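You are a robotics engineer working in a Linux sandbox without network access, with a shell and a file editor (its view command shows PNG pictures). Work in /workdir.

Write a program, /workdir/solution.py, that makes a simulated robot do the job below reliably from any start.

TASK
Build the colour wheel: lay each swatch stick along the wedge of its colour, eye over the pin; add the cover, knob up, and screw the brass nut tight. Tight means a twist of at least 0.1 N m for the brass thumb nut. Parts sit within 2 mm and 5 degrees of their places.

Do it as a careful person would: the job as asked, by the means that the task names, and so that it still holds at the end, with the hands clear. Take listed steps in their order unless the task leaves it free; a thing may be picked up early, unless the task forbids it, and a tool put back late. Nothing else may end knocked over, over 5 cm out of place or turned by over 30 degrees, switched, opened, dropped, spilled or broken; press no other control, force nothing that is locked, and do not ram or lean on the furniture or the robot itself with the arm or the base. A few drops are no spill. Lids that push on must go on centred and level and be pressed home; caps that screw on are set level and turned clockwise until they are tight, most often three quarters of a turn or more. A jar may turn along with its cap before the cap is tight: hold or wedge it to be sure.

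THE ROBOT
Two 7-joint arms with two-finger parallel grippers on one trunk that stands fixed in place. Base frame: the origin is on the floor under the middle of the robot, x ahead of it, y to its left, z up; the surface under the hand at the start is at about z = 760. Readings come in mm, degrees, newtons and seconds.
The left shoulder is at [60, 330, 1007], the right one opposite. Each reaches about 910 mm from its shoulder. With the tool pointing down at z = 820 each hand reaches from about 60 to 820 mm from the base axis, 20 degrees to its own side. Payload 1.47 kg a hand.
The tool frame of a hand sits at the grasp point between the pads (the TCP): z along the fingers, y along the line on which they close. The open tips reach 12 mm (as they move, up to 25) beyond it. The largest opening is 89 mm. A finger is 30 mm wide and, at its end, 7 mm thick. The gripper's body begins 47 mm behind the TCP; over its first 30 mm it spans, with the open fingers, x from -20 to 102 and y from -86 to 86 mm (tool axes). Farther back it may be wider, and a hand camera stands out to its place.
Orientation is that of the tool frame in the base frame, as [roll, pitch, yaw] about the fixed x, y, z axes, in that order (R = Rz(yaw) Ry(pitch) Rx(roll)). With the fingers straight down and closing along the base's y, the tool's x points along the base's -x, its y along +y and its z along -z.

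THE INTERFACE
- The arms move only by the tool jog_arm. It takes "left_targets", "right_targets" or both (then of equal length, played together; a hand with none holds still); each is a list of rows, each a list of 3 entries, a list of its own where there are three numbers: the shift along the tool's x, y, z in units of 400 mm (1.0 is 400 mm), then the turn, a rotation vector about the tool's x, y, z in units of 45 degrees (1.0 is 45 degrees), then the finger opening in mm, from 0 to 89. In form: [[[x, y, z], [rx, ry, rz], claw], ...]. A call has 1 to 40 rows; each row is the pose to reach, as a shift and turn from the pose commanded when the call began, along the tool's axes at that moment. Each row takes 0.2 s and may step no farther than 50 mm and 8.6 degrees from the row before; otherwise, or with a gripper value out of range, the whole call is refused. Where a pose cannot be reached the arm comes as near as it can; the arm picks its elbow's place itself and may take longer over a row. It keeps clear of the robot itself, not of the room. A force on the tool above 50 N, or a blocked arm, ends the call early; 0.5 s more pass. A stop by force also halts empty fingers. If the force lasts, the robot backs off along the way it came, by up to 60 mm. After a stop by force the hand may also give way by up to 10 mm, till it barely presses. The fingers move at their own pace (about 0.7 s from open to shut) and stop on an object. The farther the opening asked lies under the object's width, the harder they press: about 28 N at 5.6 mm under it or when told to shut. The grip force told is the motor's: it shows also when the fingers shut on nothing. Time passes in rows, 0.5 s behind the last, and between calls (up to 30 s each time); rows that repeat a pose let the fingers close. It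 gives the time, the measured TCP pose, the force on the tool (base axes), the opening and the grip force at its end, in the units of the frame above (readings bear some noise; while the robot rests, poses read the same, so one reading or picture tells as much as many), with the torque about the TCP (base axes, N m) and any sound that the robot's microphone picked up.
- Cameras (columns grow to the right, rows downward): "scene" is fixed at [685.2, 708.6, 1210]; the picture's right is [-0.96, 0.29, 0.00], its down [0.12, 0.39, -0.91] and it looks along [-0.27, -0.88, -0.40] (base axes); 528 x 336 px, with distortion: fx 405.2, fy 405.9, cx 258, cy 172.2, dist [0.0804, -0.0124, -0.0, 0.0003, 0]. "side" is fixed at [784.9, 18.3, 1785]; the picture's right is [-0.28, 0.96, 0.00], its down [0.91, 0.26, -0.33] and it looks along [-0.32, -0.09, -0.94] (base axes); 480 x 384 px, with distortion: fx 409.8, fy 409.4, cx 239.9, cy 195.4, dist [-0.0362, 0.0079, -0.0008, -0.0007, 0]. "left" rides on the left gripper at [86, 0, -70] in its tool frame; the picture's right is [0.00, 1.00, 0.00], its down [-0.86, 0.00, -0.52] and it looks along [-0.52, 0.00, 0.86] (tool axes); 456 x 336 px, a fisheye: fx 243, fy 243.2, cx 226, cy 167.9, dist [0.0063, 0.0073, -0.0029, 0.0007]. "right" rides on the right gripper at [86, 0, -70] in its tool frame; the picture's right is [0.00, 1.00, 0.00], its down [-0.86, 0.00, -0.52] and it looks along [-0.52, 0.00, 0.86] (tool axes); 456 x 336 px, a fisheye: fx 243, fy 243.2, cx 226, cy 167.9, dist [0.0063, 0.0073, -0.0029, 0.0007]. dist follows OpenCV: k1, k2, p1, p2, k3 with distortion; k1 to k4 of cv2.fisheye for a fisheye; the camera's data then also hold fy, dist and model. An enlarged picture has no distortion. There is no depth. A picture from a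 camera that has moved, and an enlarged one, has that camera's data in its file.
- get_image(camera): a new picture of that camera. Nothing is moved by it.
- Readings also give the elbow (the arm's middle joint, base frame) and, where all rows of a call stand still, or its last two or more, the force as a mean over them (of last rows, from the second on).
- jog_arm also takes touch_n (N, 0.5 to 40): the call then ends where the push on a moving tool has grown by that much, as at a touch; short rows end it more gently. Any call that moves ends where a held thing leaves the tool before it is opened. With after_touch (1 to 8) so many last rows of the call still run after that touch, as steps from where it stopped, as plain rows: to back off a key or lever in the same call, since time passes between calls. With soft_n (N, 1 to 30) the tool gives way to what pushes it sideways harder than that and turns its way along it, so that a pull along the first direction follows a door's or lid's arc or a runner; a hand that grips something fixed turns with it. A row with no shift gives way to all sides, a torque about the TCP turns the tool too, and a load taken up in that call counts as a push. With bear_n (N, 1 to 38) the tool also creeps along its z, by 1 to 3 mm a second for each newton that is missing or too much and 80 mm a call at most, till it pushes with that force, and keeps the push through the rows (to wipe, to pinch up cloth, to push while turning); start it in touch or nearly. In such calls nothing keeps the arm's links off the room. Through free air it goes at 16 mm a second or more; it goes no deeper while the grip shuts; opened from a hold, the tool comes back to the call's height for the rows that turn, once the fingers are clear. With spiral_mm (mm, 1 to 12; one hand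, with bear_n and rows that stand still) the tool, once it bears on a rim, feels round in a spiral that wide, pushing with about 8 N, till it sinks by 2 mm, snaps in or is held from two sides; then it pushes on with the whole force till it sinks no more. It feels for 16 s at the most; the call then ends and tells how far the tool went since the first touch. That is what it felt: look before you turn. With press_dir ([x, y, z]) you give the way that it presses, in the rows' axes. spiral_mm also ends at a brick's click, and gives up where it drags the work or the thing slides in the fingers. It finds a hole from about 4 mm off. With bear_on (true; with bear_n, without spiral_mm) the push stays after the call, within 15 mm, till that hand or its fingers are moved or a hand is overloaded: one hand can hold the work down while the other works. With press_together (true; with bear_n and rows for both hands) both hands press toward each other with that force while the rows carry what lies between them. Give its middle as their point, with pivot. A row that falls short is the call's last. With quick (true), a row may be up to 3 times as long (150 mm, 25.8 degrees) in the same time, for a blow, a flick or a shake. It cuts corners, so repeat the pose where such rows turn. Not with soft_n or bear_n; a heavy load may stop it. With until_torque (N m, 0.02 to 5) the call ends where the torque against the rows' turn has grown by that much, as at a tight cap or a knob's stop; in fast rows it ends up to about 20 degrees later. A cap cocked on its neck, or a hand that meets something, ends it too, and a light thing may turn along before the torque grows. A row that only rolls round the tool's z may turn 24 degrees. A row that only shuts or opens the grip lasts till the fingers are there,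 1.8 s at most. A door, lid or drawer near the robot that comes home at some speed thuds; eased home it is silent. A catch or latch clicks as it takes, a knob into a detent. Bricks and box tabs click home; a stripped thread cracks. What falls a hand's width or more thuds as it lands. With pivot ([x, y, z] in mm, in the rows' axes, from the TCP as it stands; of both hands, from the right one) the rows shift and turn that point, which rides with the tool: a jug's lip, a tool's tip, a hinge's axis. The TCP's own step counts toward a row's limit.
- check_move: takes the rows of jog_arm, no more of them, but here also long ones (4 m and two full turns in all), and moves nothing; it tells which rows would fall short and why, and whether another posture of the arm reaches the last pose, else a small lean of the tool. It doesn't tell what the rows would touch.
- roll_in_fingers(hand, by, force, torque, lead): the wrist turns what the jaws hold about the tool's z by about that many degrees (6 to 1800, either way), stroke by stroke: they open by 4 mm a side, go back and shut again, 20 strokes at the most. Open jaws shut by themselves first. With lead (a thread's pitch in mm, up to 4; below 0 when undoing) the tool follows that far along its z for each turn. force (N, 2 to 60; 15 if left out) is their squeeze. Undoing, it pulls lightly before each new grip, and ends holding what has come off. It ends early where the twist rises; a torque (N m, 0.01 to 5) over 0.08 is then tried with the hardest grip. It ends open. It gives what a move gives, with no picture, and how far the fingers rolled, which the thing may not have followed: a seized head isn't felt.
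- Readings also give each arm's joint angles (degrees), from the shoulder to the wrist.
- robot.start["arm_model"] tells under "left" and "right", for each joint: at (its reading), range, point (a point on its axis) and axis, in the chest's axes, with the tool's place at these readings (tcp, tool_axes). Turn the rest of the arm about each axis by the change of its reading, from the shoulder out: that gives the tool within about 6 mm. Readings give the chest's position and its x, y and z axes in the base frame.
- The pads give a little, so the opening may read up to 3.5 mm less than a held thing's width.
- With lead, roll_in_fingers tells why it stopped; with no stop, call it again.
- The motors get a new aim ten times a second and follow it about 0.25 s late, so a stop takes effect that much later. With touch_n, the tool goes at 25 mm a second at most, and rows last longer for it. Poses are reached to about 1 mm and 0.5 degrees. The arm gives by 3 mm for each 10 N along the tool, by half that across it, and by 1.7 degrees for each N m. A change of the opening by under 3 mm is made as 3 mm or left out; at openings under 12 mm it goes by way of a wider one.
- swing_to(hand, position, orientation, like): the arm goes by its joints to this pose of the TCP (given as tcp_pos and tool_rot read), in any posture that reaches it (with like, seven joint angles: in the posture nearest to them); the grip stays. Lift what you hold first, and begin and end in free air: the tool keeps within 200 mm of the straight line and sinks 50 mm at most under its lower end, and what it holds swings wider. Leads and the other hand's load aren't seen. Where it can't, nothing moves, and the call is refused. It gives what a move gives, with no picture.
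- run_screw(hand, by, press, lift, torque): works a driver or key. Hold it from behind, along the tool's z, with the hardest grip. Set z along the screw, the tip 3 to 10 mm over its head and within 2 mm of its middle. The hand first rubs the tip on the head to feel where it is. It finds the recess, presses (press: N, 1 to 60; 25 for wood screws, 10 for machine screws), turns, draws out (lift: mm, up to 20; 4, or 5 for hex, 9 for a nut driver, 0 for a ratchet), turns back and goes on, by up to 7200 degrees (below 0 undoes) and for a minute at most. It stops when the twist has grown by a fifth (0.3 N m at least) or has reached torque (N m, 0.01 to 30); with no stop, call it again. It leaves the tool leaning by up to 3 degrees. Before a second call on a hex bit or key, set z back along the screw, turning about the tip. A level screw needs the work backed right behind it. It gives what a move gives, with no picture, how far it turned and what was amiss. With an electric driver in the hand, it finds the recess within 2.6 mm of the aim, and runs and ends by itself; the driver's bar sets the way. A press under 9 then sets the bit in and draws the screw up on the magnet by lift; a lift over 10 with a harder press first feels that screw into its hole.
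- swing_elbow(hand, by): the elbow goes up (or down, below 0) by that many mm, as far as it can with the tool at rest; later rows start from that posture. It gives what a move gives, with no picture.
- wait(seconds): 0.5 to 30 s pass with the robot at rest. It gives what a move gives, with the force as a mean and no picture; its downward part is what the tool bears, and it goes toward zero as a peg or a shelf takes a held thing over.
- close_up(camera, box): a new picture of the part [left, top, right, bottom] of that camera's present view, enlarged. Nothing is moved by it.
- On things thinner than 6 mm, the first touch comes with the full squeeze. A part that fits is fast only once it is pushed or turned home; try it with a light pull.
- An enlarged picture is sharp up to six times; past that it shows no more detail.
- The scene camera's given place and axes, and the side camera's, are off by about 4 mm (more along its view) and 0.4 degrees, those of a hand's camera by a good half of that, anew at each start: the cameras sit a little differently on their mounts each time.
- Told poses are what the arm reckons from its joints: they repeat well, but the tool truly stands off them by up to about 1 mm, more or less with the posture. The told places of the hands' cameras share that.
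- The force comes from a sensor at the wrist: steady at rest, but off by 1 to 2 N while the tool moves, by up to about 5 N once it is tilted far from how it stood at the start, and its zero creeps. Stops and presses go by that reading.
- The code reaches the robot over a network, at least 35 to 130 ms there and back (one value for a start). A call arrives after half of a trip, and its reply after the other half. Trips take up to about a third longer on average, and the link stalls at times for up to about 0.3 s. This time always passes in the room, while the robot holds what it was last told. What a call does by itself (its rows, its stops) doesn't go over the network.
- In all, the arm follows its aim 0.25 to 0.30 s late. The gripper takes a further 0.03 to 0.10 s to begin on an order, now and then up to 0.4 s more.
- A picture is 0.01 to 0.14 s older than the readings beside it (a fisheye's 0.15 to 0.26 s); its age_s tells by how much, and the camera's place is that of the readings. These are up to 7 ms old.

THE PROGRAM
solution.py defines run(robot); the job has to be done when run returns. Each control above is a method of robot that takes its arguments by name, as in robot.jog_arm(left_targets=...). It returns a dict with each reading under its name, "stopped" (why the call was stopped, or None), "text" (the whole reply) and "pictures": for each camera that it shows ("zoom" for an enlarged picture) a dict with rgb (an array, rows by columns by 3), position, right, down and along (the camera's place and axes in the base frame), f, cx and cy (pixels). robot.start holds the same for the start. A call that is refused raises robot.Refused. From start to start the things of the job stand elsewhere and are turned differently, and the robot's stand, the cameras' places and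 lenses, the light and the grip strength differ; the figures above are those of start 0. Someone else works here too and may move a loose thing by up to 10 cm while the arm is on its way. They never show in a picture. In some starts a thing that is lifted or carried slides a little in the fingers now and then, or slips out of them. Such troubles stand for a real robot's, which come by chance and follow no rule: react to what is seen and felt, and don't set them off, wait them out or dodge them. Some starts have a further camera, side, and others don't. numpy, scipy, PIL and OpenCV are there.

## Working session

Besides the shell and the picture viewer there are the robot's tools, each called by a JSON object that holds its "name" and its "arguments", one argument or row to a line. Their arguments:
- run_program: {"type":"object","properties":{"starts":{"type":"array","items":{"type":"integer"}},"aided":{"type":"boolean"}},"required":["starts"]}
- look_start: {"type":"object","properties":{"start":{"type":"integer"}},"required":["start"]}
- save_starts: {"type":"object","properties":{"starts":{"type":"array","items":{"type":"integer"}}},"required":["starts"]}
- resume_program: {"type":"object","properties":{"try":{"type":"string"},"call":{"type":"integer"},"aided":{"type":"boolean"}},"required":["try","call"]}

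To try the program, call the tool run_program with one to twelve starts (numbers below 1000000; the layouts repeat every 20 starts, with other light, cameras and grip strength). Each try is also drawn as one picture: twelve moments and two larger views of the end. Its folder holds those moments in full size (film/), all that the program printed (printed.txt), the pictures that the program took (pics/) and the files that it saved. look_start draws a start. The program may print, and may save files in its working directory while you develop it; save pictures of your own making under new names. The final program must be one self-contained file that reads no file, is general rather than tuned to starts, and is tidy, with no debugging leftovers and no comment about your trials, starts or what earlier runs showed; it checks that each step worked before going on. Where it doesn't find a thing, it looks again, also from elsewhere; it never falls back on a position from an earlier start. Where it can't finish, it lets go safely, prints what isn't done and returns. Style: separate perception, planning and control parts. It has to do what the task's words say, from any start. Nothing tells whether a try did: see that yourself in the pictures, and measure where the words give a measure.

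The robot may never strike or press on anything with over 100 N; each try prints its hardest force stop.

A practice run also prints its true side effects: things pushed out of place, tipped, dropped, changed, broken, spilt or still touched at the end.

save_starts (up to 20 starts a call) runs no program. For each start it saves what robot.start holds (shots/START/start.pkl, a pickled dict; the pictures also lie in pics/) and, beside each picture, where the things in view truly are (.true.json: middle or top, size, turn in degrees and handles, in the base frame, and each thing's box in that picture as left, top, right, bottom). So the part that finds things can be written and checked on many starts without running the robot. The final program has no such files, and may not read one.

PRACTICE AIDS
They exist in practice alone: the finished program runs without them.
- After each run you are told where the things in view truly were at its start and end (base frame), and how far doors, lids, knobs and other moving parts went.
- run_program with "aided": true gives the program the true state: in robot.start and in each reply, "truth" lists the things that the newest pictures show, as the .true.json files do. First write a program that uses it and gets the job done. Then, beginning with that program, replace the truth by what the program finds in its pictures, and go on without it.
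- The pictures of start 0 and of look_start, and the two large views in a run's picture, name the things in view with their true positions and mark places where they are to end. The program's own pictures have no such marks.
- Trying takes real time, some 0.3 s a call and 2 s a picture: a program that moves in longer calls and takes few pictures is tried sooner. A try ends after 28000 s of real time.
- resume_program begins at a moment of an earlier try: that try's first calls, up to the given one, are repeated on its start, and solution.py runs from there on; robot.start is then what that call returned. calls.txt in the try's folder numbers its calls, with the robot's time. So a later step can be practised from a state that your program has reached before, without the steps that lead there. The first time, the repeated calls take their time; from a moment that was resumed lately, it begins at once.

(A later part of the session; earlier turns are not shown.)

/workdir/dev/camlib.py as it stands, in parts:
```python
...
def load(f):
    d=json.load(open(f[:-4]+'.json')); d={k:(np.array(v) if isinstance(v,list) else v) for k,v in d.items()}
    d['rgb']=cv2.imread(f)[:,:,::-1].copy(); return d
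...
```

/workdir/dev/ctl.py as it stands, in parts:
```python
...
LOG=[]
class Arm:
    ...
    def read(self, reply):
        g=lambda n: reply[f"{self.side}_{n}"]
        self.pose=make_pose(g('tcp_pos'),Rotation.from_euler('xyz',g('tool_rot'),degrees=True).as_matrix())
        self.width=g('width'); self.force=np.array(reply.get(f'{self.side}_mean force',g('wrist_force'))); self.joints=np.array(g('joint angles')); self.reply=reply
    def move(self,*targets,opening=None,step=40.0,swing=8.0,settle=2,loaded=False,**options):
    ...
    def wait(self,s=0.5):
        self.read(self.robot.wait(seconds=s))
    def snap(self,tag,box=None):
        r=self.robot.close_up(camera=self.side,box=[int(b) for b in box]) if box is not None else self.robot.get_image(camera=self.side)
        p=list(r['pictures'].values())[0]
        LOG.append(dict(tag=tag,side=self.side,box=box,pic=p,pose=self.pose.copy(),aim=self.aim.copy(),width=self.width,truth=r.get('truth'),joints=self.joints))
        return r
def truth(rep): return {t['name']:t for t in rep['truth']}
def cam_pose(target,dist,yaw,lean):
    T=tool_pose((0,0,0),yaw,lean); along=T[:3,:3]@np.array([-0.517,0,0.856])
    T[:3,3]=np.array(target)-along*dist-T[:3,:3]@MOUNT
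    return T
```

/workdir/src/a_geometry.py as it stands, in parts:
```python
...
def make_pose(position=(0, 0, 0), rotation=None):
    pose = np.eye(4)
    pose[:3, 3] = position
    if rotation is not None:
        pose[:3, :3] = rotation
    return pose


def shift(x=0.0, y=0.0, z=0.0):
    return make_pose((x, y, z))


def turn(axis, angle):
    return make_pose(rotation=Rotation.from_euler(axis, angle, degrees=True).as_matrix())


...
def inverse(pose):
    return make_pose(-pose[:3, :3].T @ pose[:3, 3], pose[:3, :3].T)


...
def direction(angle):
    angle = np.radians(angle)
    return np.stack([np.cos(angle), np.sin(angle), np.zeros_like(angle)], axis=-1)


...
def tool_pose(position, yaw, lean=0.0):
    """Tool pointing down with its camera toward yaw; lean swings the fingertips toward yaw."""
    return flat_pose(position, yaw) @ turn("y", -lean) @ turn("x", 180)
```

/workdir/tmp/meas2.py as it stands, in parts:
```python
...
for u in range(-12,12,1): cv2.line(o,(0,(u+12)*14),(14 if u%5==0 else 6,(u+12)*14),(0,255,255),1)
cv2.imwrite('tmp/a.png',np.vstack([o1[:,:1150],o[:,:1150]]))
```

{"name": "run_program", "arguments": {
  "starts": [0],
  "aided": true
}}

```text
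start 0: the program ran to its end; ended at 79 s after 71 calls; force stops 0; side effects: none; picture: runs/006_start0/film.png
truly, at the start (base frame, mm): colour wheel base middle [538.0, -111.0, 787.0], turned 164.0 degrees; red swatch stick middle [544.0, -444.0, 778.0], turned 172.0 degrees; orange swatch stick middle [600.0, 147.0, 778.0], turned 174.0 degrees; yellow swatch stick middle [560.0, -325.0, 778.0], turned 172.0 degrees; green swatch stick middle [593.0, 67.0, 778.0], turned 174.0 degrees; teal swatch stick middle [533.0, -523.0, 778.0], turned 172.0 degrees; blue swatch stick middle [608.0, 226.0, 778.0], turned 174.0 degrees; purple swatch stick middle [549.0, -404.0, 778.0], turned 172.0 degrees; pink swatch stick middle [589.0, 27.0, 778.0], turned 174.0 degrees; white swatch stick middle [604.0, 186.0, 778.0], turned 174.0 degrees; grey swatch stick middle [538.0, -483.0, 778.0], turned 172.0 degrees; black swatch stick middle [596.0, 107.0, 778.0], turned 174.0 degrees; brown swatch stick middle [555.0, -365.0, 778.0], turned 172.0 degrees; round hub cover middle [703.0, -22.0, 775.0], turned -38.0 degrees; brass thumb nut middle [632.0, -272.0, 767.0], turned 170.0 degrees; right colour wheel parts board middle [575.0, -428.0, 768.0], turned -98.0 degrees
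truly, at the end (base frame, mm): colour wheel base middle [538.0, -111.0, 787.0], turned 164.0 degrees; red swatch stick middle [544.0, -444.0, 778.0], turned 172.0 degrees; orange swatch stick middle [600.0, 147.0, 778.0], turned 174.0 degrees; yellow swatch stick middle [482.0, -125.0, 782.0], turned -166.0 degrees; green swatch stick middle [593.0, 67.0, 778.0], turned 174.0 degrees; teal swatch stick middle [533.0, -523.0, 778.0], turned 172.0 degrees; blue swatch stick middle [608.0, 226.0, 778.0], turned 174.0 degrees; purple swatch stick middle [553.0, -56.0, 782.0], turned 74.0 degrees; pink swatch stick middle [589.0, 27.0, 778.0], turned 174.0 degrees; white swatch stick middle [604.0, 186.0, 778.0], turned 174.0 degrees; grey swatch stick middle [538.0, -483.0, 778.0], turned 172.0 degrees; black swatch stick middle [596.0, 107.0, 778.0], turned 174.0 degrees; brown swatch stick middle [551.0, -167.0, 782.0], turned -76.0 degrees; round hub cover middle [703.0, -22.0, 775.0], turned -38.0 degrees; brass thumb nut middle [632.0, -272.0, 767.0], turned 170.0 degrees; left colour wheel parts board middle [628.0, 124.0, 768.0], turned -96.0 degrees
swing left [-33.7 -18.4  36.3 135.4  17.7  29.4  -8.9] (np.float64(0.5099019513592404), np.float64(0.14040724541219804)) None
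swing right [-37.2 -18.5  36.  135.7  21.3  29.6 -15.4] (np.float64(0.5477225575051196), np.float64(0.2236067750451181)) None
grip 15.0 [-0.31 -0.22 -0.03]
every row is in reach
[-44.4  31.8  59.9 114.7 -15.9  49.8 -81.8]
(np.float64(0.7240500113963103), np.float64(0.20000000000000132))
(np.float64(0.375300203378632), np.float64(0.20000000000000132))
[-0.19 -1.42  0.38] [-0.19088367 -0.09090374 -0.5259964 ]
{'name': 'brown swatch stick', 'centre': [551.0, -167.0, 782.0], 'size': [77.0, 15.0, 4.0], 'yaw': -76.0, 'tilt': 0, 'foot_top_z': [780.0, 784.0]} [ 551.78954805 -166.3068564   782.            1.        ] -76.0
grip 15.0 [-0.27 -0.04  0.13]
every row is in reach
[-24.7  -4.3  52.7 145.9  -1.3  22.2  15.7]
(np.float64(0.49157696378592713), np.float64(0.26530445564744315))
(np.float64(0.3917184201657693), np.float64(0.26530445564744315))
[-1.05 -0.92  1.81] [-0.40396039  0.27302236 -0.47956252]
{'name': 'yellow swatch stick', 'centre': [482.0, -125.0, 782.0], 'size': [77.0, 15.0, 4.0], 'yaw': -166.0, 'tilt': 0, 'foot_top_z': [780.0, 784.0]} [ 482.6931436  -124.78954805  782.            1.        ] 194.0
grip 15.0 [-0.3  -0.05 -0.03]
every row is in reach
[ 11.   43.1  34.3  79.6 -31.6  78.6 156.7]
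(np.float64(0.4586611364701384), np.float64(0.10000000000000994))
(np.float64(0.21337773120022602), np.float64(0.10000000000000994))
[ 0.62 -0.29  0.42] [ 0.15406279  0.08186957 -0.12298542]
{'name': 'purple swatch stick', 'centre': [553.0, -56.0, 782.0], 'size': [77.0, 15.0, 4.0], 'yaw': 74.0, 'tilt': 0, 'foot_top_z': [780.0, 784.0]} [553.71132928 -56.20808333 782.           1.        ] 74.0
```

```bash
cd /workdir; cat > dev/showlog.py <<'E'
import sys,pickle,cv2,numpy as np
L=pickle.load(open(sys.argv[1],'rb')); cols=int(sys.argv[2]); sel=sys.argv[3:]
idx=[i for i,e in enumerate(L) if e['tag'] in sel or str(i) in sel] if sel else range(len(L))
ims=[]
for i in idx:
    im=L[i]['pic']['rgb'][:,:,::-1]; c=np.zeros((456,456,3),np.uint8); im=im[:456,:456]; c[:im.shape[0],:im.shape[1]]=im
    cv2.putText(c,f"{i} {L[i]['tag']}",(3,14),0,0.5,(0,255,255),1); ims.append(c)
while len(ims)%cols: ims.append(np.zeros_like(ims[0]))
cv2.imwrite('tmp/a.png',np.vstack([np.hstack(ims[i:i+cols]) for i in range(0,len(ims),cols)]))
E
python3 dev/showlog.py runs/006_start0/log.pkl 4 0 1 5 7 8 9 10 11 12 13 17 31
```

```text
(no output)
```

View /workdir/tmp/a.png

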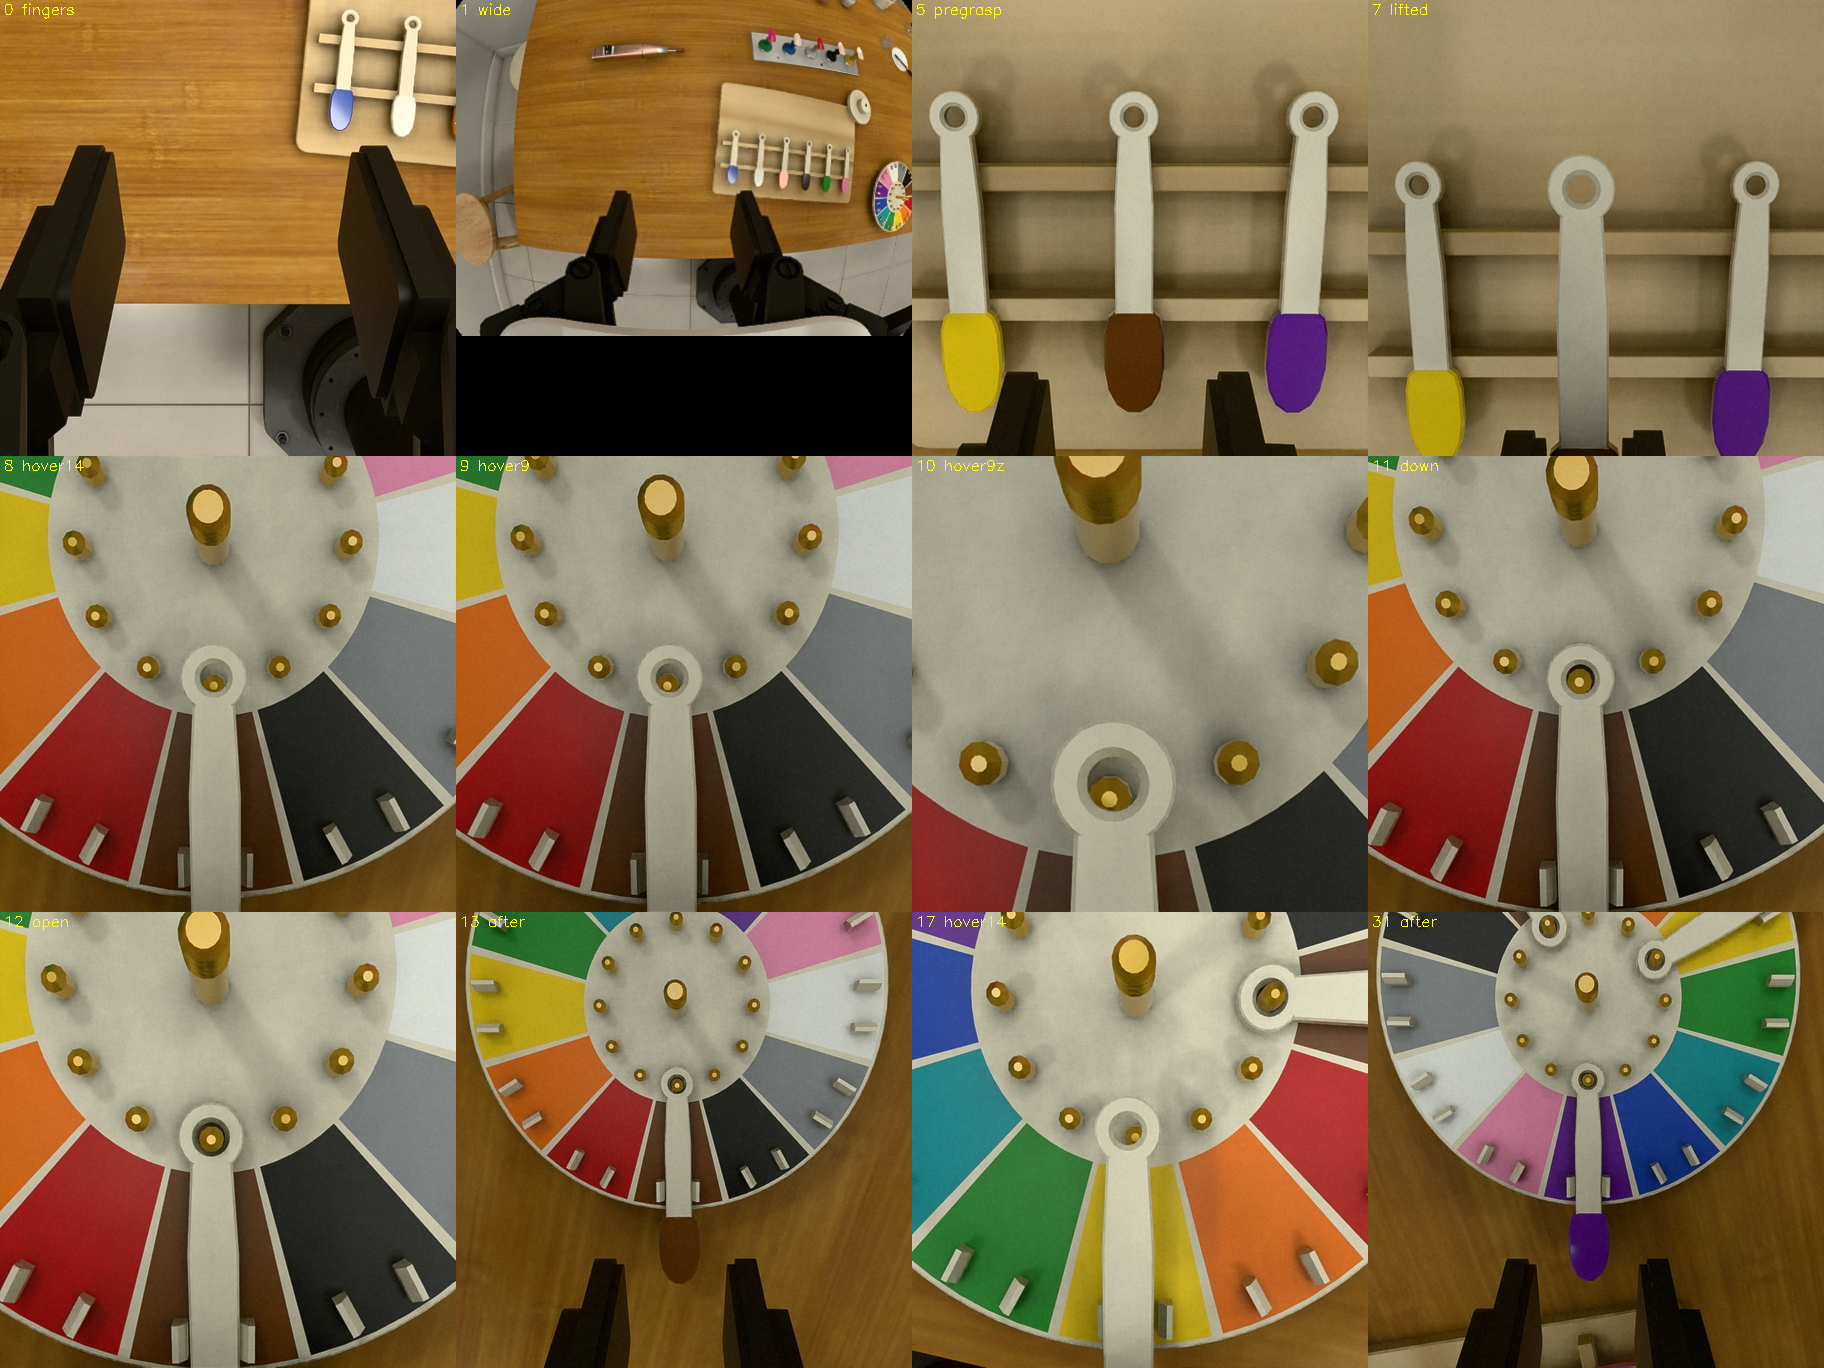

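```bash
cd /workdir; cat > dev/p5.py <<'E'
def run(robot):
    try: main(robot)
    finally: pickle.dump(LOG,open('log.pkl','wb'))
def main(robot):
    global T
    print(robot.start.keys())
    r=robot.wait(seconds=0.5); robot.start.update(r)
    A=Arm(robot,'right'); L=Arm(robot,'left')
    T=truth(robot.get_image(camera='side'))
    A.move(shift(z=80)@A.pose,opening=60)
    wc=np.array([538,-111,780.])
    A.move(tool_pose((560,-111,930),0,10))
    # turn the wheel
    def wheel(tag):
        A.wait(0.5); t=truth(robot.get_image(camera='scene'))['colour wheel base']; print(tag,A.pose[:3,3],A.force,A.reply['right_ft_torque'],A.width,t['centre'],t['yaw'],t['tilt'])
    G=tool_pose((wc[0],wc[1],817),-40,0)
    A.move(shift(z=40)@G,opening=24); A.move(G,step=10); A.move(opening=0,settle=4); wheel('grip')
    A.move(shift(z=5)@G,step=1,loaded=True); wheel('lift')
    G2=tool_pose((wc[0],wc[1],817),80,0)
    A.move(shift(z=5)@G2,swing=6,loaded=True); wheel('turned')
    A.move(G2,step=1.5,loaded=True); wheel('down')
    A.move(opening=24,settle=3); A.move(shift(z=60)@G2); A.snap('wheel',[106,20,346,260])
    c=np.array([703,-22,775.])
    A.move(cam_pose(c,200,25,31),opening=60); A.snap('cover',[166,108,286,228])
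    A.move(cam_pose(c,170,-45,45)); A.snap('cover',[156,98,296,238])
    A.move(cam_pose(c,200,85,25)); A.snap('cover',[166,108,286,228])
    A.move(cam_pose(c,200,25,31))
    n=np.array([632,-272,767.])
    A.move(cam_pose(n,180,0,31)); A.snap('nut',[186,128,266,208])
    A.move(cam_pose(n,160,0,-10)); A.snap('nut',[186,128,266,208])
E
cat src/a_geometry.py dev/ctl.py dev/p5.py > solution.py
```

```text
(no output)
```

{"name": "resume_program", "arguments": {
  "try": "runs/006_start0",
  "call": 70,
  "aided": true
}}

```text
start 0: the program ran to its end; ended at 126 s after 32 calls; force stops 0; side effects: none; picture: runs/007_start0/film.png
truly, at the start (base frame, mm): colour wheel base middle [538.0, -111.0, 787.0], turned 164.0 degrees; red swatch stick middle [544.0, -444.0, 778.0], turned 172.0 degrees; orange swatch stick middle [600.0, 147.0, 778.0], turned 174.0 degrees; yellow swatch stick middle [560.0, -325.0, 778.0], turned 172.0 degrees; green swatch stick middle [593.0, 67.0, 778.0], turned 174.0 degrees; teal swatch stick middle [533.0, -523.0, 778.0], turned 172.0 degrees; blue swatch stick middle [608.0, 226.0, 778.0], turned 174.0 degrees; purple swatch stick middle [549.0, -404.0, 778.0], turned 172.0 degrees; pink swatch stick middle [589.0, 27.0, 778.0], turned 174.0 degrees; white swatch stick middle [604.0, 186.0, 778.0], turned 174.0 degrees; grey swatch stick middle [538.0, -483.0, 778.0], turned 172.0 degrees; black swatch stick middle [596.0, 107.0, 778.0], turned 174.0 degrees; brown swatch stick middle [555.0, -365.0, 778.0], turned 172.0 degrees; round hub cover middle [703.0, -22.0, 775.0], turned -38.0 degrees; brass thumb nut middle [632.0, -272.0, 767.0], turned 170.0 degrees; right colour wheel parts board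 middle [575.0, -428.0, 768.0], turned -98.0 degrees
truly, at the end (base frame, mm): colour wheel base middle [538.0, -110.0, 787.0], turned -75.0 degrees; red swatch stick middle [544.0, -444.0, 778.0], turned 172.0 degrees; orange swatch stick middle [600.0, 147.0, 778.0], turned 174.0 degrees; yellow swatch stick middle [578.0, -150.0, 782.0], turned -45.0 degrees; green swatch stick middle [593.0, 67.0, 778.0], turned 174.0 degrees; teal swatch stick middle [533.0, -523.0, 778.0], turned 172.0 degrees; blue swatch stick middle [608.0, 226.0, 778.0], turned 174.0 degrees; purple swatch stick middle [482.0, -125.0, 782.0], turned -165.0 degrees; pink swatch stick middle [589.0, 27.0, 778.0], turned 174.0 degrees; white swatch stick middle [604.0, 186.0, 778.0], turned 174.0 degrees; grey swatch stick middle [538.0, -483.0, 778.0], turned 172.0 degrees; black swatch stick middle [596.0, 107.0, 778.0], turned 174.0 degrees; brown swatch stick middle [578.0, -69.0, 782.0], turned 46.0 degrees; round hub cover middle [703.0, -22.0, 775.0], turned -38.0 degrees; brass thumb nut middle [632.0, -272.0, 767.0], turned 170.0 degrees; clean-up brush middle [792.0, -244.0, 764.0], turned 58.0 degrees
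dict_keys(['stopped', 'text', 'clock', 'left_tcp_pos', 'left_tool_rot', 'left_wrist_force', 'left_mean force', 'left_ft_torque', 'left_width', 'left_finger_force', 'left_joint angles', 'left_elbow', 'right_tcp_pos', 'right_tool_rot', 'right_wrist_force', 'right_mean force', 'right_ft_torque', 'right_width', 'right_finger_force', 'right_joint angles', 'right_elbow', "right joints allow a turn about the tool's z of", 'chest position', 'chest axes', 'truth', 'pictures', 'arm_model'])
grip [ 537.5 -111.7  817. ] [-2.13 -1.89  0.65] [0.0, 0.03, -0.01] 5.4 [537.0, -112.0, 787.0] 164.0 0
lift [ 537.9 -111.5  819.8] [-0.13 -0.07 -7.77] [0.0, -0.02, 0.0] 5.4 [538.0, -111.0, 789.0] 164.0 0
turned [ 538.1 -110.9  819.6] [-0.14 -0.17 -7.69] [0.03, -0.02, 0.0] 5.4 [538.0, -110.0, 789.0] -75.0 0
down [ 538.2 -110.8  817.1] [-0.67 -0.63 -0.27] [-0.01, 0.02, -0.01] 5.4 [538.0, -110.0, 787.0] -75.0 0
  resync 1.29 0.2
  resync 1.35 0.28
```

```bash
cd /workdir; python3 dev/showlog.py runs/007_start0/log.pkl 3; python3 - <<'E'
import pickle
for e in pickle.load(open('runs/007_start0/log.pkl','rb')): p=e['pic']; print(e['tag'],p['f'],p['cx'],p['cy'],p['position'],p['along'],e['joints'])
E
```

```text
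wheel 366.5 227.8 288.5 [554.6 -27.4 947.6] [-0.0909 -0.5092 -0.8559] [-36.2  40.3  72.7 109.  -43.2  64.5 -26. ]
cover 885.6 227.8 227.3 [705.1 -23.7 975.1] [-0.0032 -0.0031 -1.    ] [-15.3  40.7  46.1 101.4 -60.   26.6  40.2]
cover 748.3 227.8 227.6 [674.3   6.6 940.5] [ 0.1744 -0.1669 -0.9705] [ 29.9  56.7  22.2  65.4 -67.5  75.4 116. ]
cover 885.6 227.8 227.3 [705.9  -1.5 974.6] [-0.0063 -0.1069 -0.9942] [-20.8  66.8  69.   71.8 -42.6  60.9 -47.4]
nut 1359.3 227.8 227.4 [ 631.5 -272.4  947.3] [ 0.0035  0.0027 -1.    ] [-29.7  16.2  29.7 132.  -69.1   6.6  64.1]
nut 1359.3 227.8 227.4 [ 738.2 -273.1  887.3] [-0.6572  0.0015 -0.7537] [-25.3  46.2  43.3  83.4 -29.3  73.   22.9]
```

View /workdir/tmp/a.png

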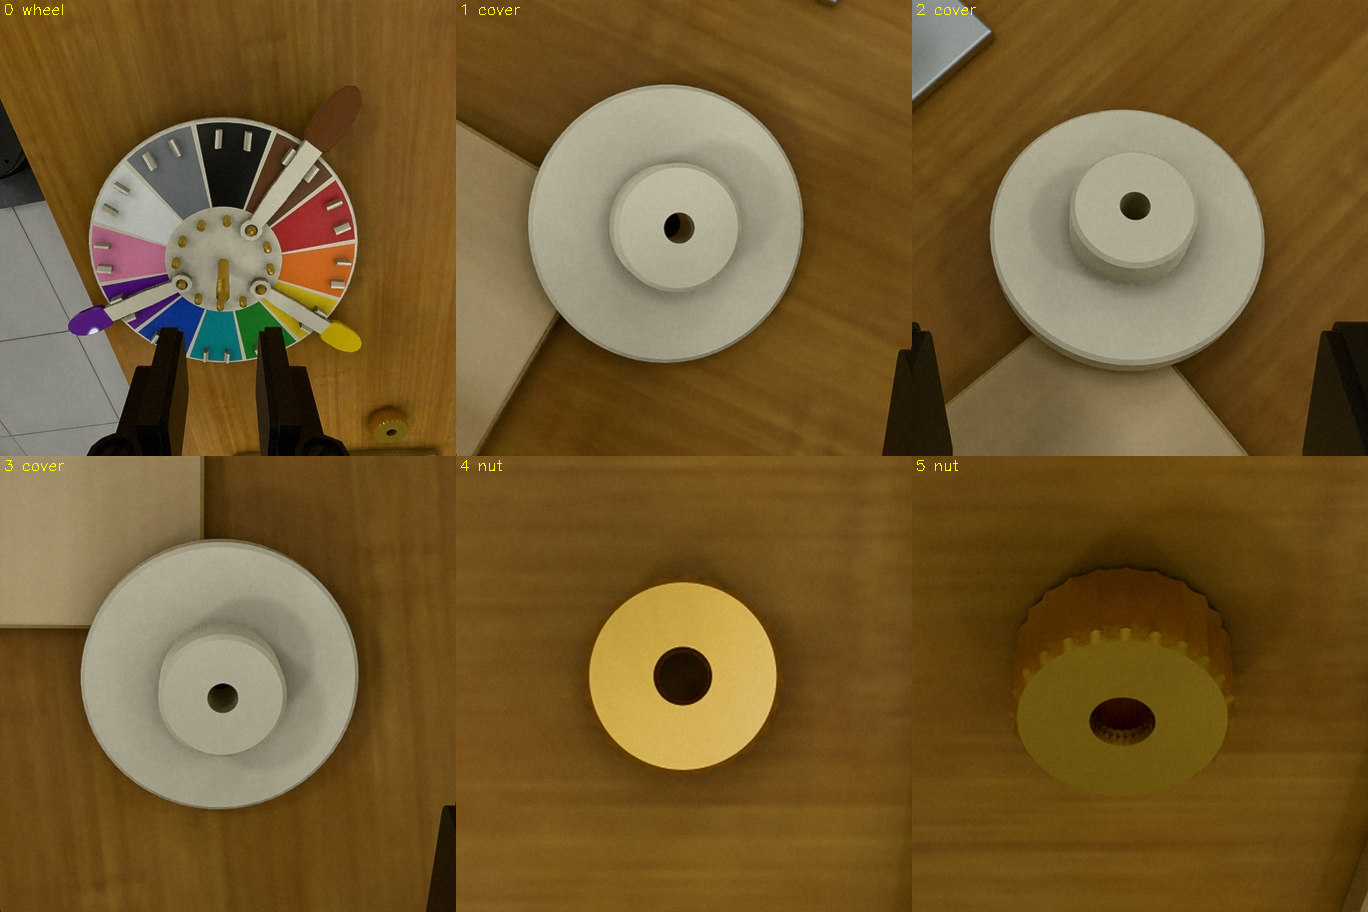

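```bash
cd /workdir; cat > dev/p6.py <<'E'
def run(robot):
    try: main(robot)
    finally: pickle.dump(LOG,open('log.pkl','wb'))
def main(robot):
    A=Arm(robot,'right'); L=Arm(robot,'left')
    def tr(name,cam='scene'):
        t=truth(robot.get_image(camera=cam)).get(name); print('   ',t); 
    A.move(shift(z=80)@A.pose,opening=50)
    axis=Rotation.from_rotvec(direction(25)*11.5,degrees=True).as_matrix()
    C=make_pose((703,-22,775),axis)
    G=tool_pose((0,0,2.5),25,10)@shift(z=-25.2)
    A.move(shift(z=50)@C@G); A.snap('pregrasp',[146,100,306,260])
    A.move(C@G,step=3,touch_n=5); A.move(opening=0,settle=4); print(A.width,A.force)
    A.move(shift(z=60)@C@G,step=15); A.move(shift(650,-80,880)@G); A.snap('held',[136,130,316,310]); print(A.force)
    # show underside to the left camera
    H=shift(600,-60,980)@turn('x',60)@G
    A.move(H)
    L.move(cam_pose((600,-60,980),230,-90,115-31+31)) if False else None
    r=robot.close_up(camera='scene',box=[120,0,280,160]); LOG.append(dict(tag='under',pic=r['pictures']['zoom']))
    W=shift(538.1,-110.6,780)
    A.move(W@shift(z=60)@G); A.move(W@shift(z=33+9.5+3)@G,step=10); A.snap('hover',[136,130,316,310])
    ok=A.move(W@shift(z=4+9.5-3)@G,step=2,touch_n=4); print(ok,A.force,(A.pose@inverse(G))[:3,3]); tr('round hub cover'); A.snap('down',[136,130,316,310])
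    A.move(opening=45,settle=3); A.move(shift(z=70)@A.aim); A.snap('after',[126,40,326,240]); tr('round hub cover')
    N=shift(632,-272,760)
    G=tool_pose((0,0,3),60,0)@shift(z=-25.2)
    A.move(N@shift(z=60)@G); A.snap('pregrasp',[166,120,286,240]); A.move(N@G,step=10); A.move(opening=0,settle=4); print(A.width,A.force)
    A.move(N@shift(z=80)@G,step=20); A.move(W@shift(z=60)@G); A.move(W@shift(z=37)@G,step=10); A.snap('hover',[166,150,286,270])
    ok=A.move(W@shift(z=20)@G,step=1,touch_n=4); print(ok,A.force,(A.pose@inverse(G))[:3,3]); tr('brass thumb nut'); A.snap('down',[166,150,286,270])
E
cat src/a_geometry.py dev/ctl.py dev/p6.py > solution.py
```

```text
(no output)
```

{"name": "resume_program", "arguments": {
  "try": "runs/007_start0",
  "call": 101,
  "aided": true
}}

```text
start 0: the program ran to its end; ended at 166 s after 31 calls; force stops 0; side effects: swatch nut is still touched; picture: runs/008_start0/film.png
truly, at the start (base frame, mm): colour wheel base middle [538.0, -111.0, 787.0], turned 164.0 degrees; red swatch stick middle [544.0, -444.0, 778.0], turned 172.0 degrees; orange swatch stick middle [600.0, 147.0, 778.0], turned 174.0 degrees; yellow swatch stick middle [560.0, -325.0, 778.0], turned 172.0 degrees; green swatch stick middle [593.0, 67.0, 778.0], turned 174.0 degrees; teal swatch stick middle [533.0, -523.0, 778.0], turned 172.0 degrees; blue swatch stick middle [608.0, 226.0, 778.0], turned 174.0 degrees; purple swatch stick middle [549.0, -404.0, 778.0], turned 172.0 degrees; pink swatch stick middle [589.0, 27.0, 778.0], turned 174.0 degrees; white swatch stick middle [604.0, 186.0, 778.0], turned 174.0 degrees; grey swatch stick middle [538.0, -483.0, 778.0], turned 172.0 degrees; black swatch stick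 middle [596.0, 107.0, 778.0], turned 174.0 degrees; brown swatch stick middle [555.0, -365.0, 778.0], turned 172.0 degrees; round hub cover middle [703.0, -22.0, 775.0], turned -38.0 degrees; brass thumb nut middle [632.0, -272.0, 767.0], turned 170.0 degrees; right colour wheel parts board middle [575.0, -428.0, 768.0], turned -98.0 degrees
truly, at the end (base frame, mm): colour wheel base middle [537.0, -110.0, 787.0], turned -74.0 degrees; red swatch stick middle [544.0, -444.0, 778.0], turned 172.0 degrees; orange swatch stick middle [600.0, 147.0, 778.0], turned 174.0 degrees; yellow swatch stick middle [578.0, -150.0, 782.0], turned -45.0 degrees; green swatch stick middle [593.0, 67.0, 778.0], turned 174.0 degrees; teal swatch stick middle [533.0, -523.0, 778.0], turned 172.0 degrees; blue swatch stick middle [608.0, 226.0, 778.0], turned 174.0 degrees; purple swatch stick middle [482.0, -125.0, 782.0], turned -165.0 degrees; pink swatch stick middle [589.0, 27.0, 778.0], turned 174.0 degrees; white swatch stick middle [604.0, 186.0, 778.0], turned 174.0 degrees; grey swatch stick middle [538.0, -483.0, 778.0], turned 172.0 degrees; black swatch stick middle [596.0, 107.0, 778.0], turned 174.0 degrees; brown swatch stick middle [577.0, -70.0, 782.0], turned 46.0 degrees; round hub cover middle [537.0, -111.0, 793.0], turned -41.0 degrees; brass thumb nut middle [537.0, -110.0, 815.0], turned 170.0 degrees; left colour wheel parts board middle [628.0, 124.0, 768.0], turned -96.0 degrees
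27.5 [-0.02 -0.04  0.31]
[-0.44 -0.35  0.05]
   TXT ["stopped in row 5 (right hand): the force on the tool changed by as much as was asked; the commanded pose now lies on the row's line, as far along as the tool got"]
False [-0.7 -0.2  0.1] [ 537.86217817 -110.3316068   820.89828591]
    {'name': 'round hub cover', 'centre': [538.0, -110.0, 821.0], 'size': [64.0, 64.0, 19.0], 'yaw': -38.0, 'tilt': 3, 'foot_top_z': [809.0, 833.0]}
    {'name': 'round hub cover', 'centre': [538.0, -110.0, 793.0], 'size': [64.0, 64.0, 19.0], 'yaw': -41.0, 'tilt': 0, 'foot_top_z': [784.0, 803.0]}
  resync 1.27 0.35
25.5 [ 0.05 -0.17  0.36]
   TXT ["stopped in row 12 (right hand): the force on the tool changed by as much as was asked; the commanded pose now lies on the row's line, as far along as the tool got"]
False [-0.1 -0.1  0.6] [ 538.1917364  -109.63920066  808.70021475]
    {'name': 'brass thumb nut', 'centre': [537.0, -110.0, 815.0], 'size': [26.0, 26.0, 13.0], 'yaw': 170.0, 'tilt': 0, 'foot_top_z': [809.0, 822.0]}
```

```bash
cd /workdir; python3 dev/showlog.py runs/008_start0/log.pkl 4; tail -3 runs/008_start0/calls.txt
```

```text
130 165.7 s jog_arm
131 165.7 s get_image
132 165.8 s close_up
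```

View /workdir/tmp/a.png

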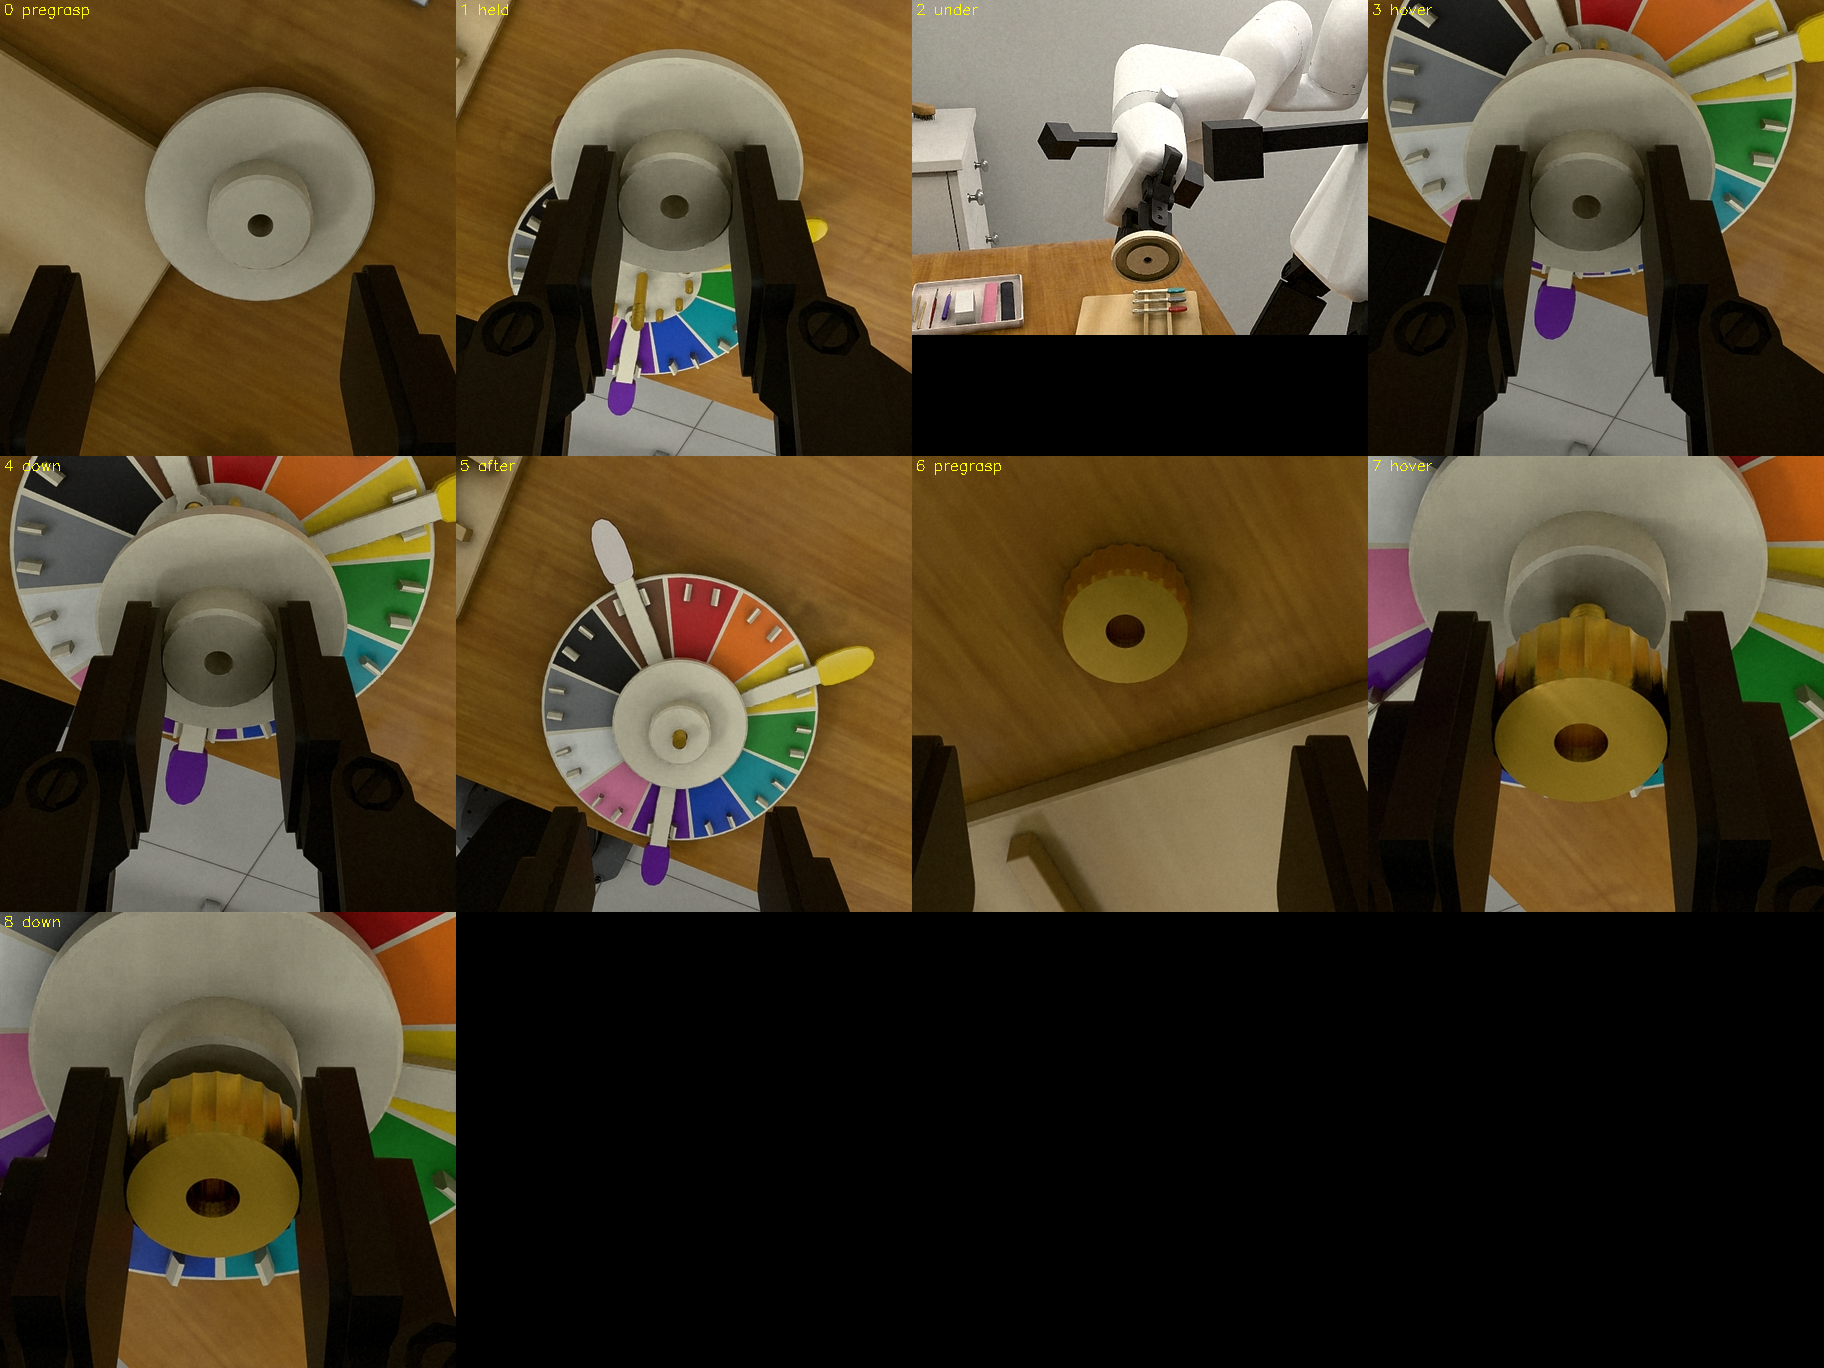

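```bash
cd /workdir; cat > dev/p7.py <<'E'
def run(robot):
    try: main(robot)
    finally: pickle.dump(LOG,open('log.pkl','wb'))
def main(robot):
    A=Arm(robot,'right'); A.opening=0
    def tr(cam='scene'):
        t=truth(robot.get_image(camera=cam)); print('   ',[(n,t[n]['centre'],t[n]['yaw'],t[n]['tilt'],t[n]['foot_top_z']) for n in ('brass thumb nut','colour wheel base') if n in t]); 
    def ex(r):
        A.read(r); print([l for l in r['text'].split('\n') if not l.startswith(('left','chest'))],r['stopped'])
    print(A.joints)
    for k in range(3):
        r=robot.roll_in_fingers(hand='right',by=720,force=15,torque=0.15,lead=1.5); ex(r); tr(); A.snap('rolled',[166,150,286,270])
E
cat src/a_geometry.py dev/ctl.py dev/p7.py > solution.py
```

```text
(no output)
```

{"name": "resume_program", "arguments": {
  "try": "runs/008_start0",
  "call": 130,
  "aided": true
}}

```text
start 0: the program ran to its end; ended at 307 s after 9 calls; force stops 0; side effects: none; picture: runs/009_start0/film.png
truly, at the start (base frame, mm): colour wheel base middle [538.0, -111.0, 787.0], turned 164.0 degrees; red swatch stick middle [544.0, -444.0, 778.0], turned 172.0 degrees; orange swatch stick middle [600.0, 147.0, 778.0], turned 174.0 degrees; yellow swatch stick middle [560.0, -325.0, 778.0], turned 172.0 degrees; green swatch stick middle [593.0, 67.0, 778.0], turned 174.0 degrees; teal swatch stick middle [533.0, -523.0, 778.0], turned 172.0 degrees; blue swatch stick middle [608.0, 226.0, 778.0], turned 174.0 degrees; purple swatch stick middle [549.0, -404.0, 778.0], turned 172.0 degrees; pink swatch stick middle [589.0, 27.0, 778.0], turned 174.0 degrees; white swatch stick middle [604.0, 186.0, 778.0], turned 174.0 degrees; grey swatch stick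 middle [538.0, -483.0, 778.0], turned 172.0 degrees; black swatch stick middle [596.0, 107.0, 778.0], turned 174.0 degrees; brown swatch stick middle [555.0, -365.0, 778.0], turned 172.0 degrees; round hub cover middle [703.0, -22.0, 775.0], turned -38.0 degrees; brass thumb nut middle [632.0, -272.0, 767.0], turned 170.0 degrees; right colour wheel parts board middle [575.0, -428.0, 768.0], turned -98.0 degrees
truly, at the end (base frame, mm): colour wheel base middle [536.0, -110.0, 787.0], turned -74.0 degrees; red swatch stick middle [544.0, -444.0, 778.0], turned 172.0 degrees; orange swatch stick middle [600.0, 147.0, 778.0], turned 174.0 degrees; yellow swatch stick middle [577.0, -150.0, 782.0], turned -45.0 degrees; green swatch stick middle [593.0, 67.0, 778.0], turned 174.0 degrees; teal swatch stick middle [533.0, -523.0, 778.0], turned 172.0 degrees; blue swatch stick middle [608.0, 226.0, 778.0], turned 174.0 degrees; purple swatch stick middle [481.0, -125.0, 782.0], turned -165.0 degrees; pink swatch stick middle [589.0, 27.0, 778.0], turned 174.0 degrees; white swatch stick middle [604.0, 186.0, 778.0], turned 174.0 degrees; grey swatch stick middle [538.0, -483.0, 778.0], turned 172.0 degrees; black swatch stick middle [596.0, 107.0, 778.0], turned 174.0 degrees; brown swatch stick middle [576.0, -69.0, 782.0], turned 46.0 degrees; round hub cover middle [536.0, -110.0, 793.0], turned -41.0 degrees; brass thumb nut middle [536.0, -110.0, 809.0], turned 171.0 degrees; left colour wheel parts board middle [628.0, 124.0, 768.0], turned -96.0 degrees
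[-28.2  35.3  59.6 111.9 -37.7  54.6 -10. ]
['clock: 206.5', 'right_tcp_pos: [537.5, -111.1, 835.0]', 'right_tool_rot: [179.7, -0.2, -120.0]', 'right_wrist_force: [0.2, -0.1, 0.5]', 'right_mean force: [0.11, -0.2, 0.48]', 'right_ft_torque: [0.01, 0.04, 0.0]', 'right_width: 38.8', 'right_finger_force: 0.1', 'right_joint angles: [25.2, 20.1, -0.6, 113.9, 0.5, 46.3, 144.3]', 'right_elbow: [196.0, -267.0, 1264.0]', 'fingers rolled: 720.0', 'strokes: 5'] None
    [('brass thumb nut', [537.0, -110.0, 813.0], 170.0, 0, [807.0, 820.0]), ('colour wheel base', [537.0, -110.0, 787.0], -74.0, 0, [760.0, 813.0])]
['clock: 256.6', 'right_tcp_pos: [537.6, -110.4, 833.0]', 'right_tool_rot: [179.6, 0.1, -120.4]', 'right_wrist_force: [-0.1, 0.0, 0.1]', 'right_mean force: [-0.01, -0.05, 0.14]', 'right_ft_torque: [-0.01, 0.0, 0.0]', 'right_width: 38.8', 'right_finger_force: 0.0', 'right_joint angles: [32.1, 20.5, -8.0, 113.9, 4.5, 46.1, 141.9]', 'right_elbow: [191.9, -256.1, 1262.9]', 'fingers rolled: 720.0', 'strokes: 5'] None
    [('brass thumb nut', [537.0, -110.0, 811.0], 171.0, 0, [805.0, 818.0]), ('colour wheel base', [537.0, -110.0, 787.0], -74.0, 0, [760.0, 813.0])]
['clock: 306.4', 'right_tcp_pos: [537.0, -110.0, 831.5]', 'right_tool_rot: [-179.9, 0.4, -120.7]', 'right_wrist_force: [-0.2, -0.1, 0.3]', 'right_mean force: [-0.1, 0.0, 0.33]', 'right_ft_torque: [0.01, -0.03, 0.0]', 'right_width: 38.8', 'right_finger_force: 0.0', 'right_joint angles: [34.5, 20.4, -10.4, 114.7, 5.4, 45.0, 141.7]', 'right_elbow: [188.9, -252.9, 1264.0]', 'fingers rolled: 720.0', 'strokes: 5'] None
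    [('brass thumb nut', [536.0, -110.0, 809.0], 171.0, 0, [803.0, 816.0]), ('colour wheel base', [536.0, -110.0, 787.0], -74.0, 0, [760.0, 813.0])]
```

```bash
cd /workdir; python3 - <<'E'
s=open('dev/p7.py').read()
s=s[:s.index("    print(A.joints)")]+'''
    r=robot.roll_in_fingers(hand='right',by=720,force=15,torque=0.15,lead=1.0); ex(r); tr(); A.snap('rolled',[166,150,286,270])
    A.aim=A.pose.copy()
    A.move(opening=0,settle=4); A.wait(); print(A.width,A.force,A.reply['right_ft_torque'])
    for k in range(12):
        A.move(A.aim@turn('z',1.5),loaded=True,settle=3); print(k,A.force,A.reply['right_ft_torque'],A.reply['right_tool_rot'])
        if k%3==2: tr()
    A.move(opening=40,settle=3); A.move(shift(z=50)@A.aim); tr(); A.snap('rolled',[146,100,306,260])
'''
open('dev/p8.py','w').write(s)
E
cat src/a_geometry.py dev/ctl.py dev/p8.py > solution.py; tail -3 runs/009_start0/calls.txt
```

```text
137 306.4 s roll_in_fingers
138 306.5 s get_image
139 306.5 s close_up
```

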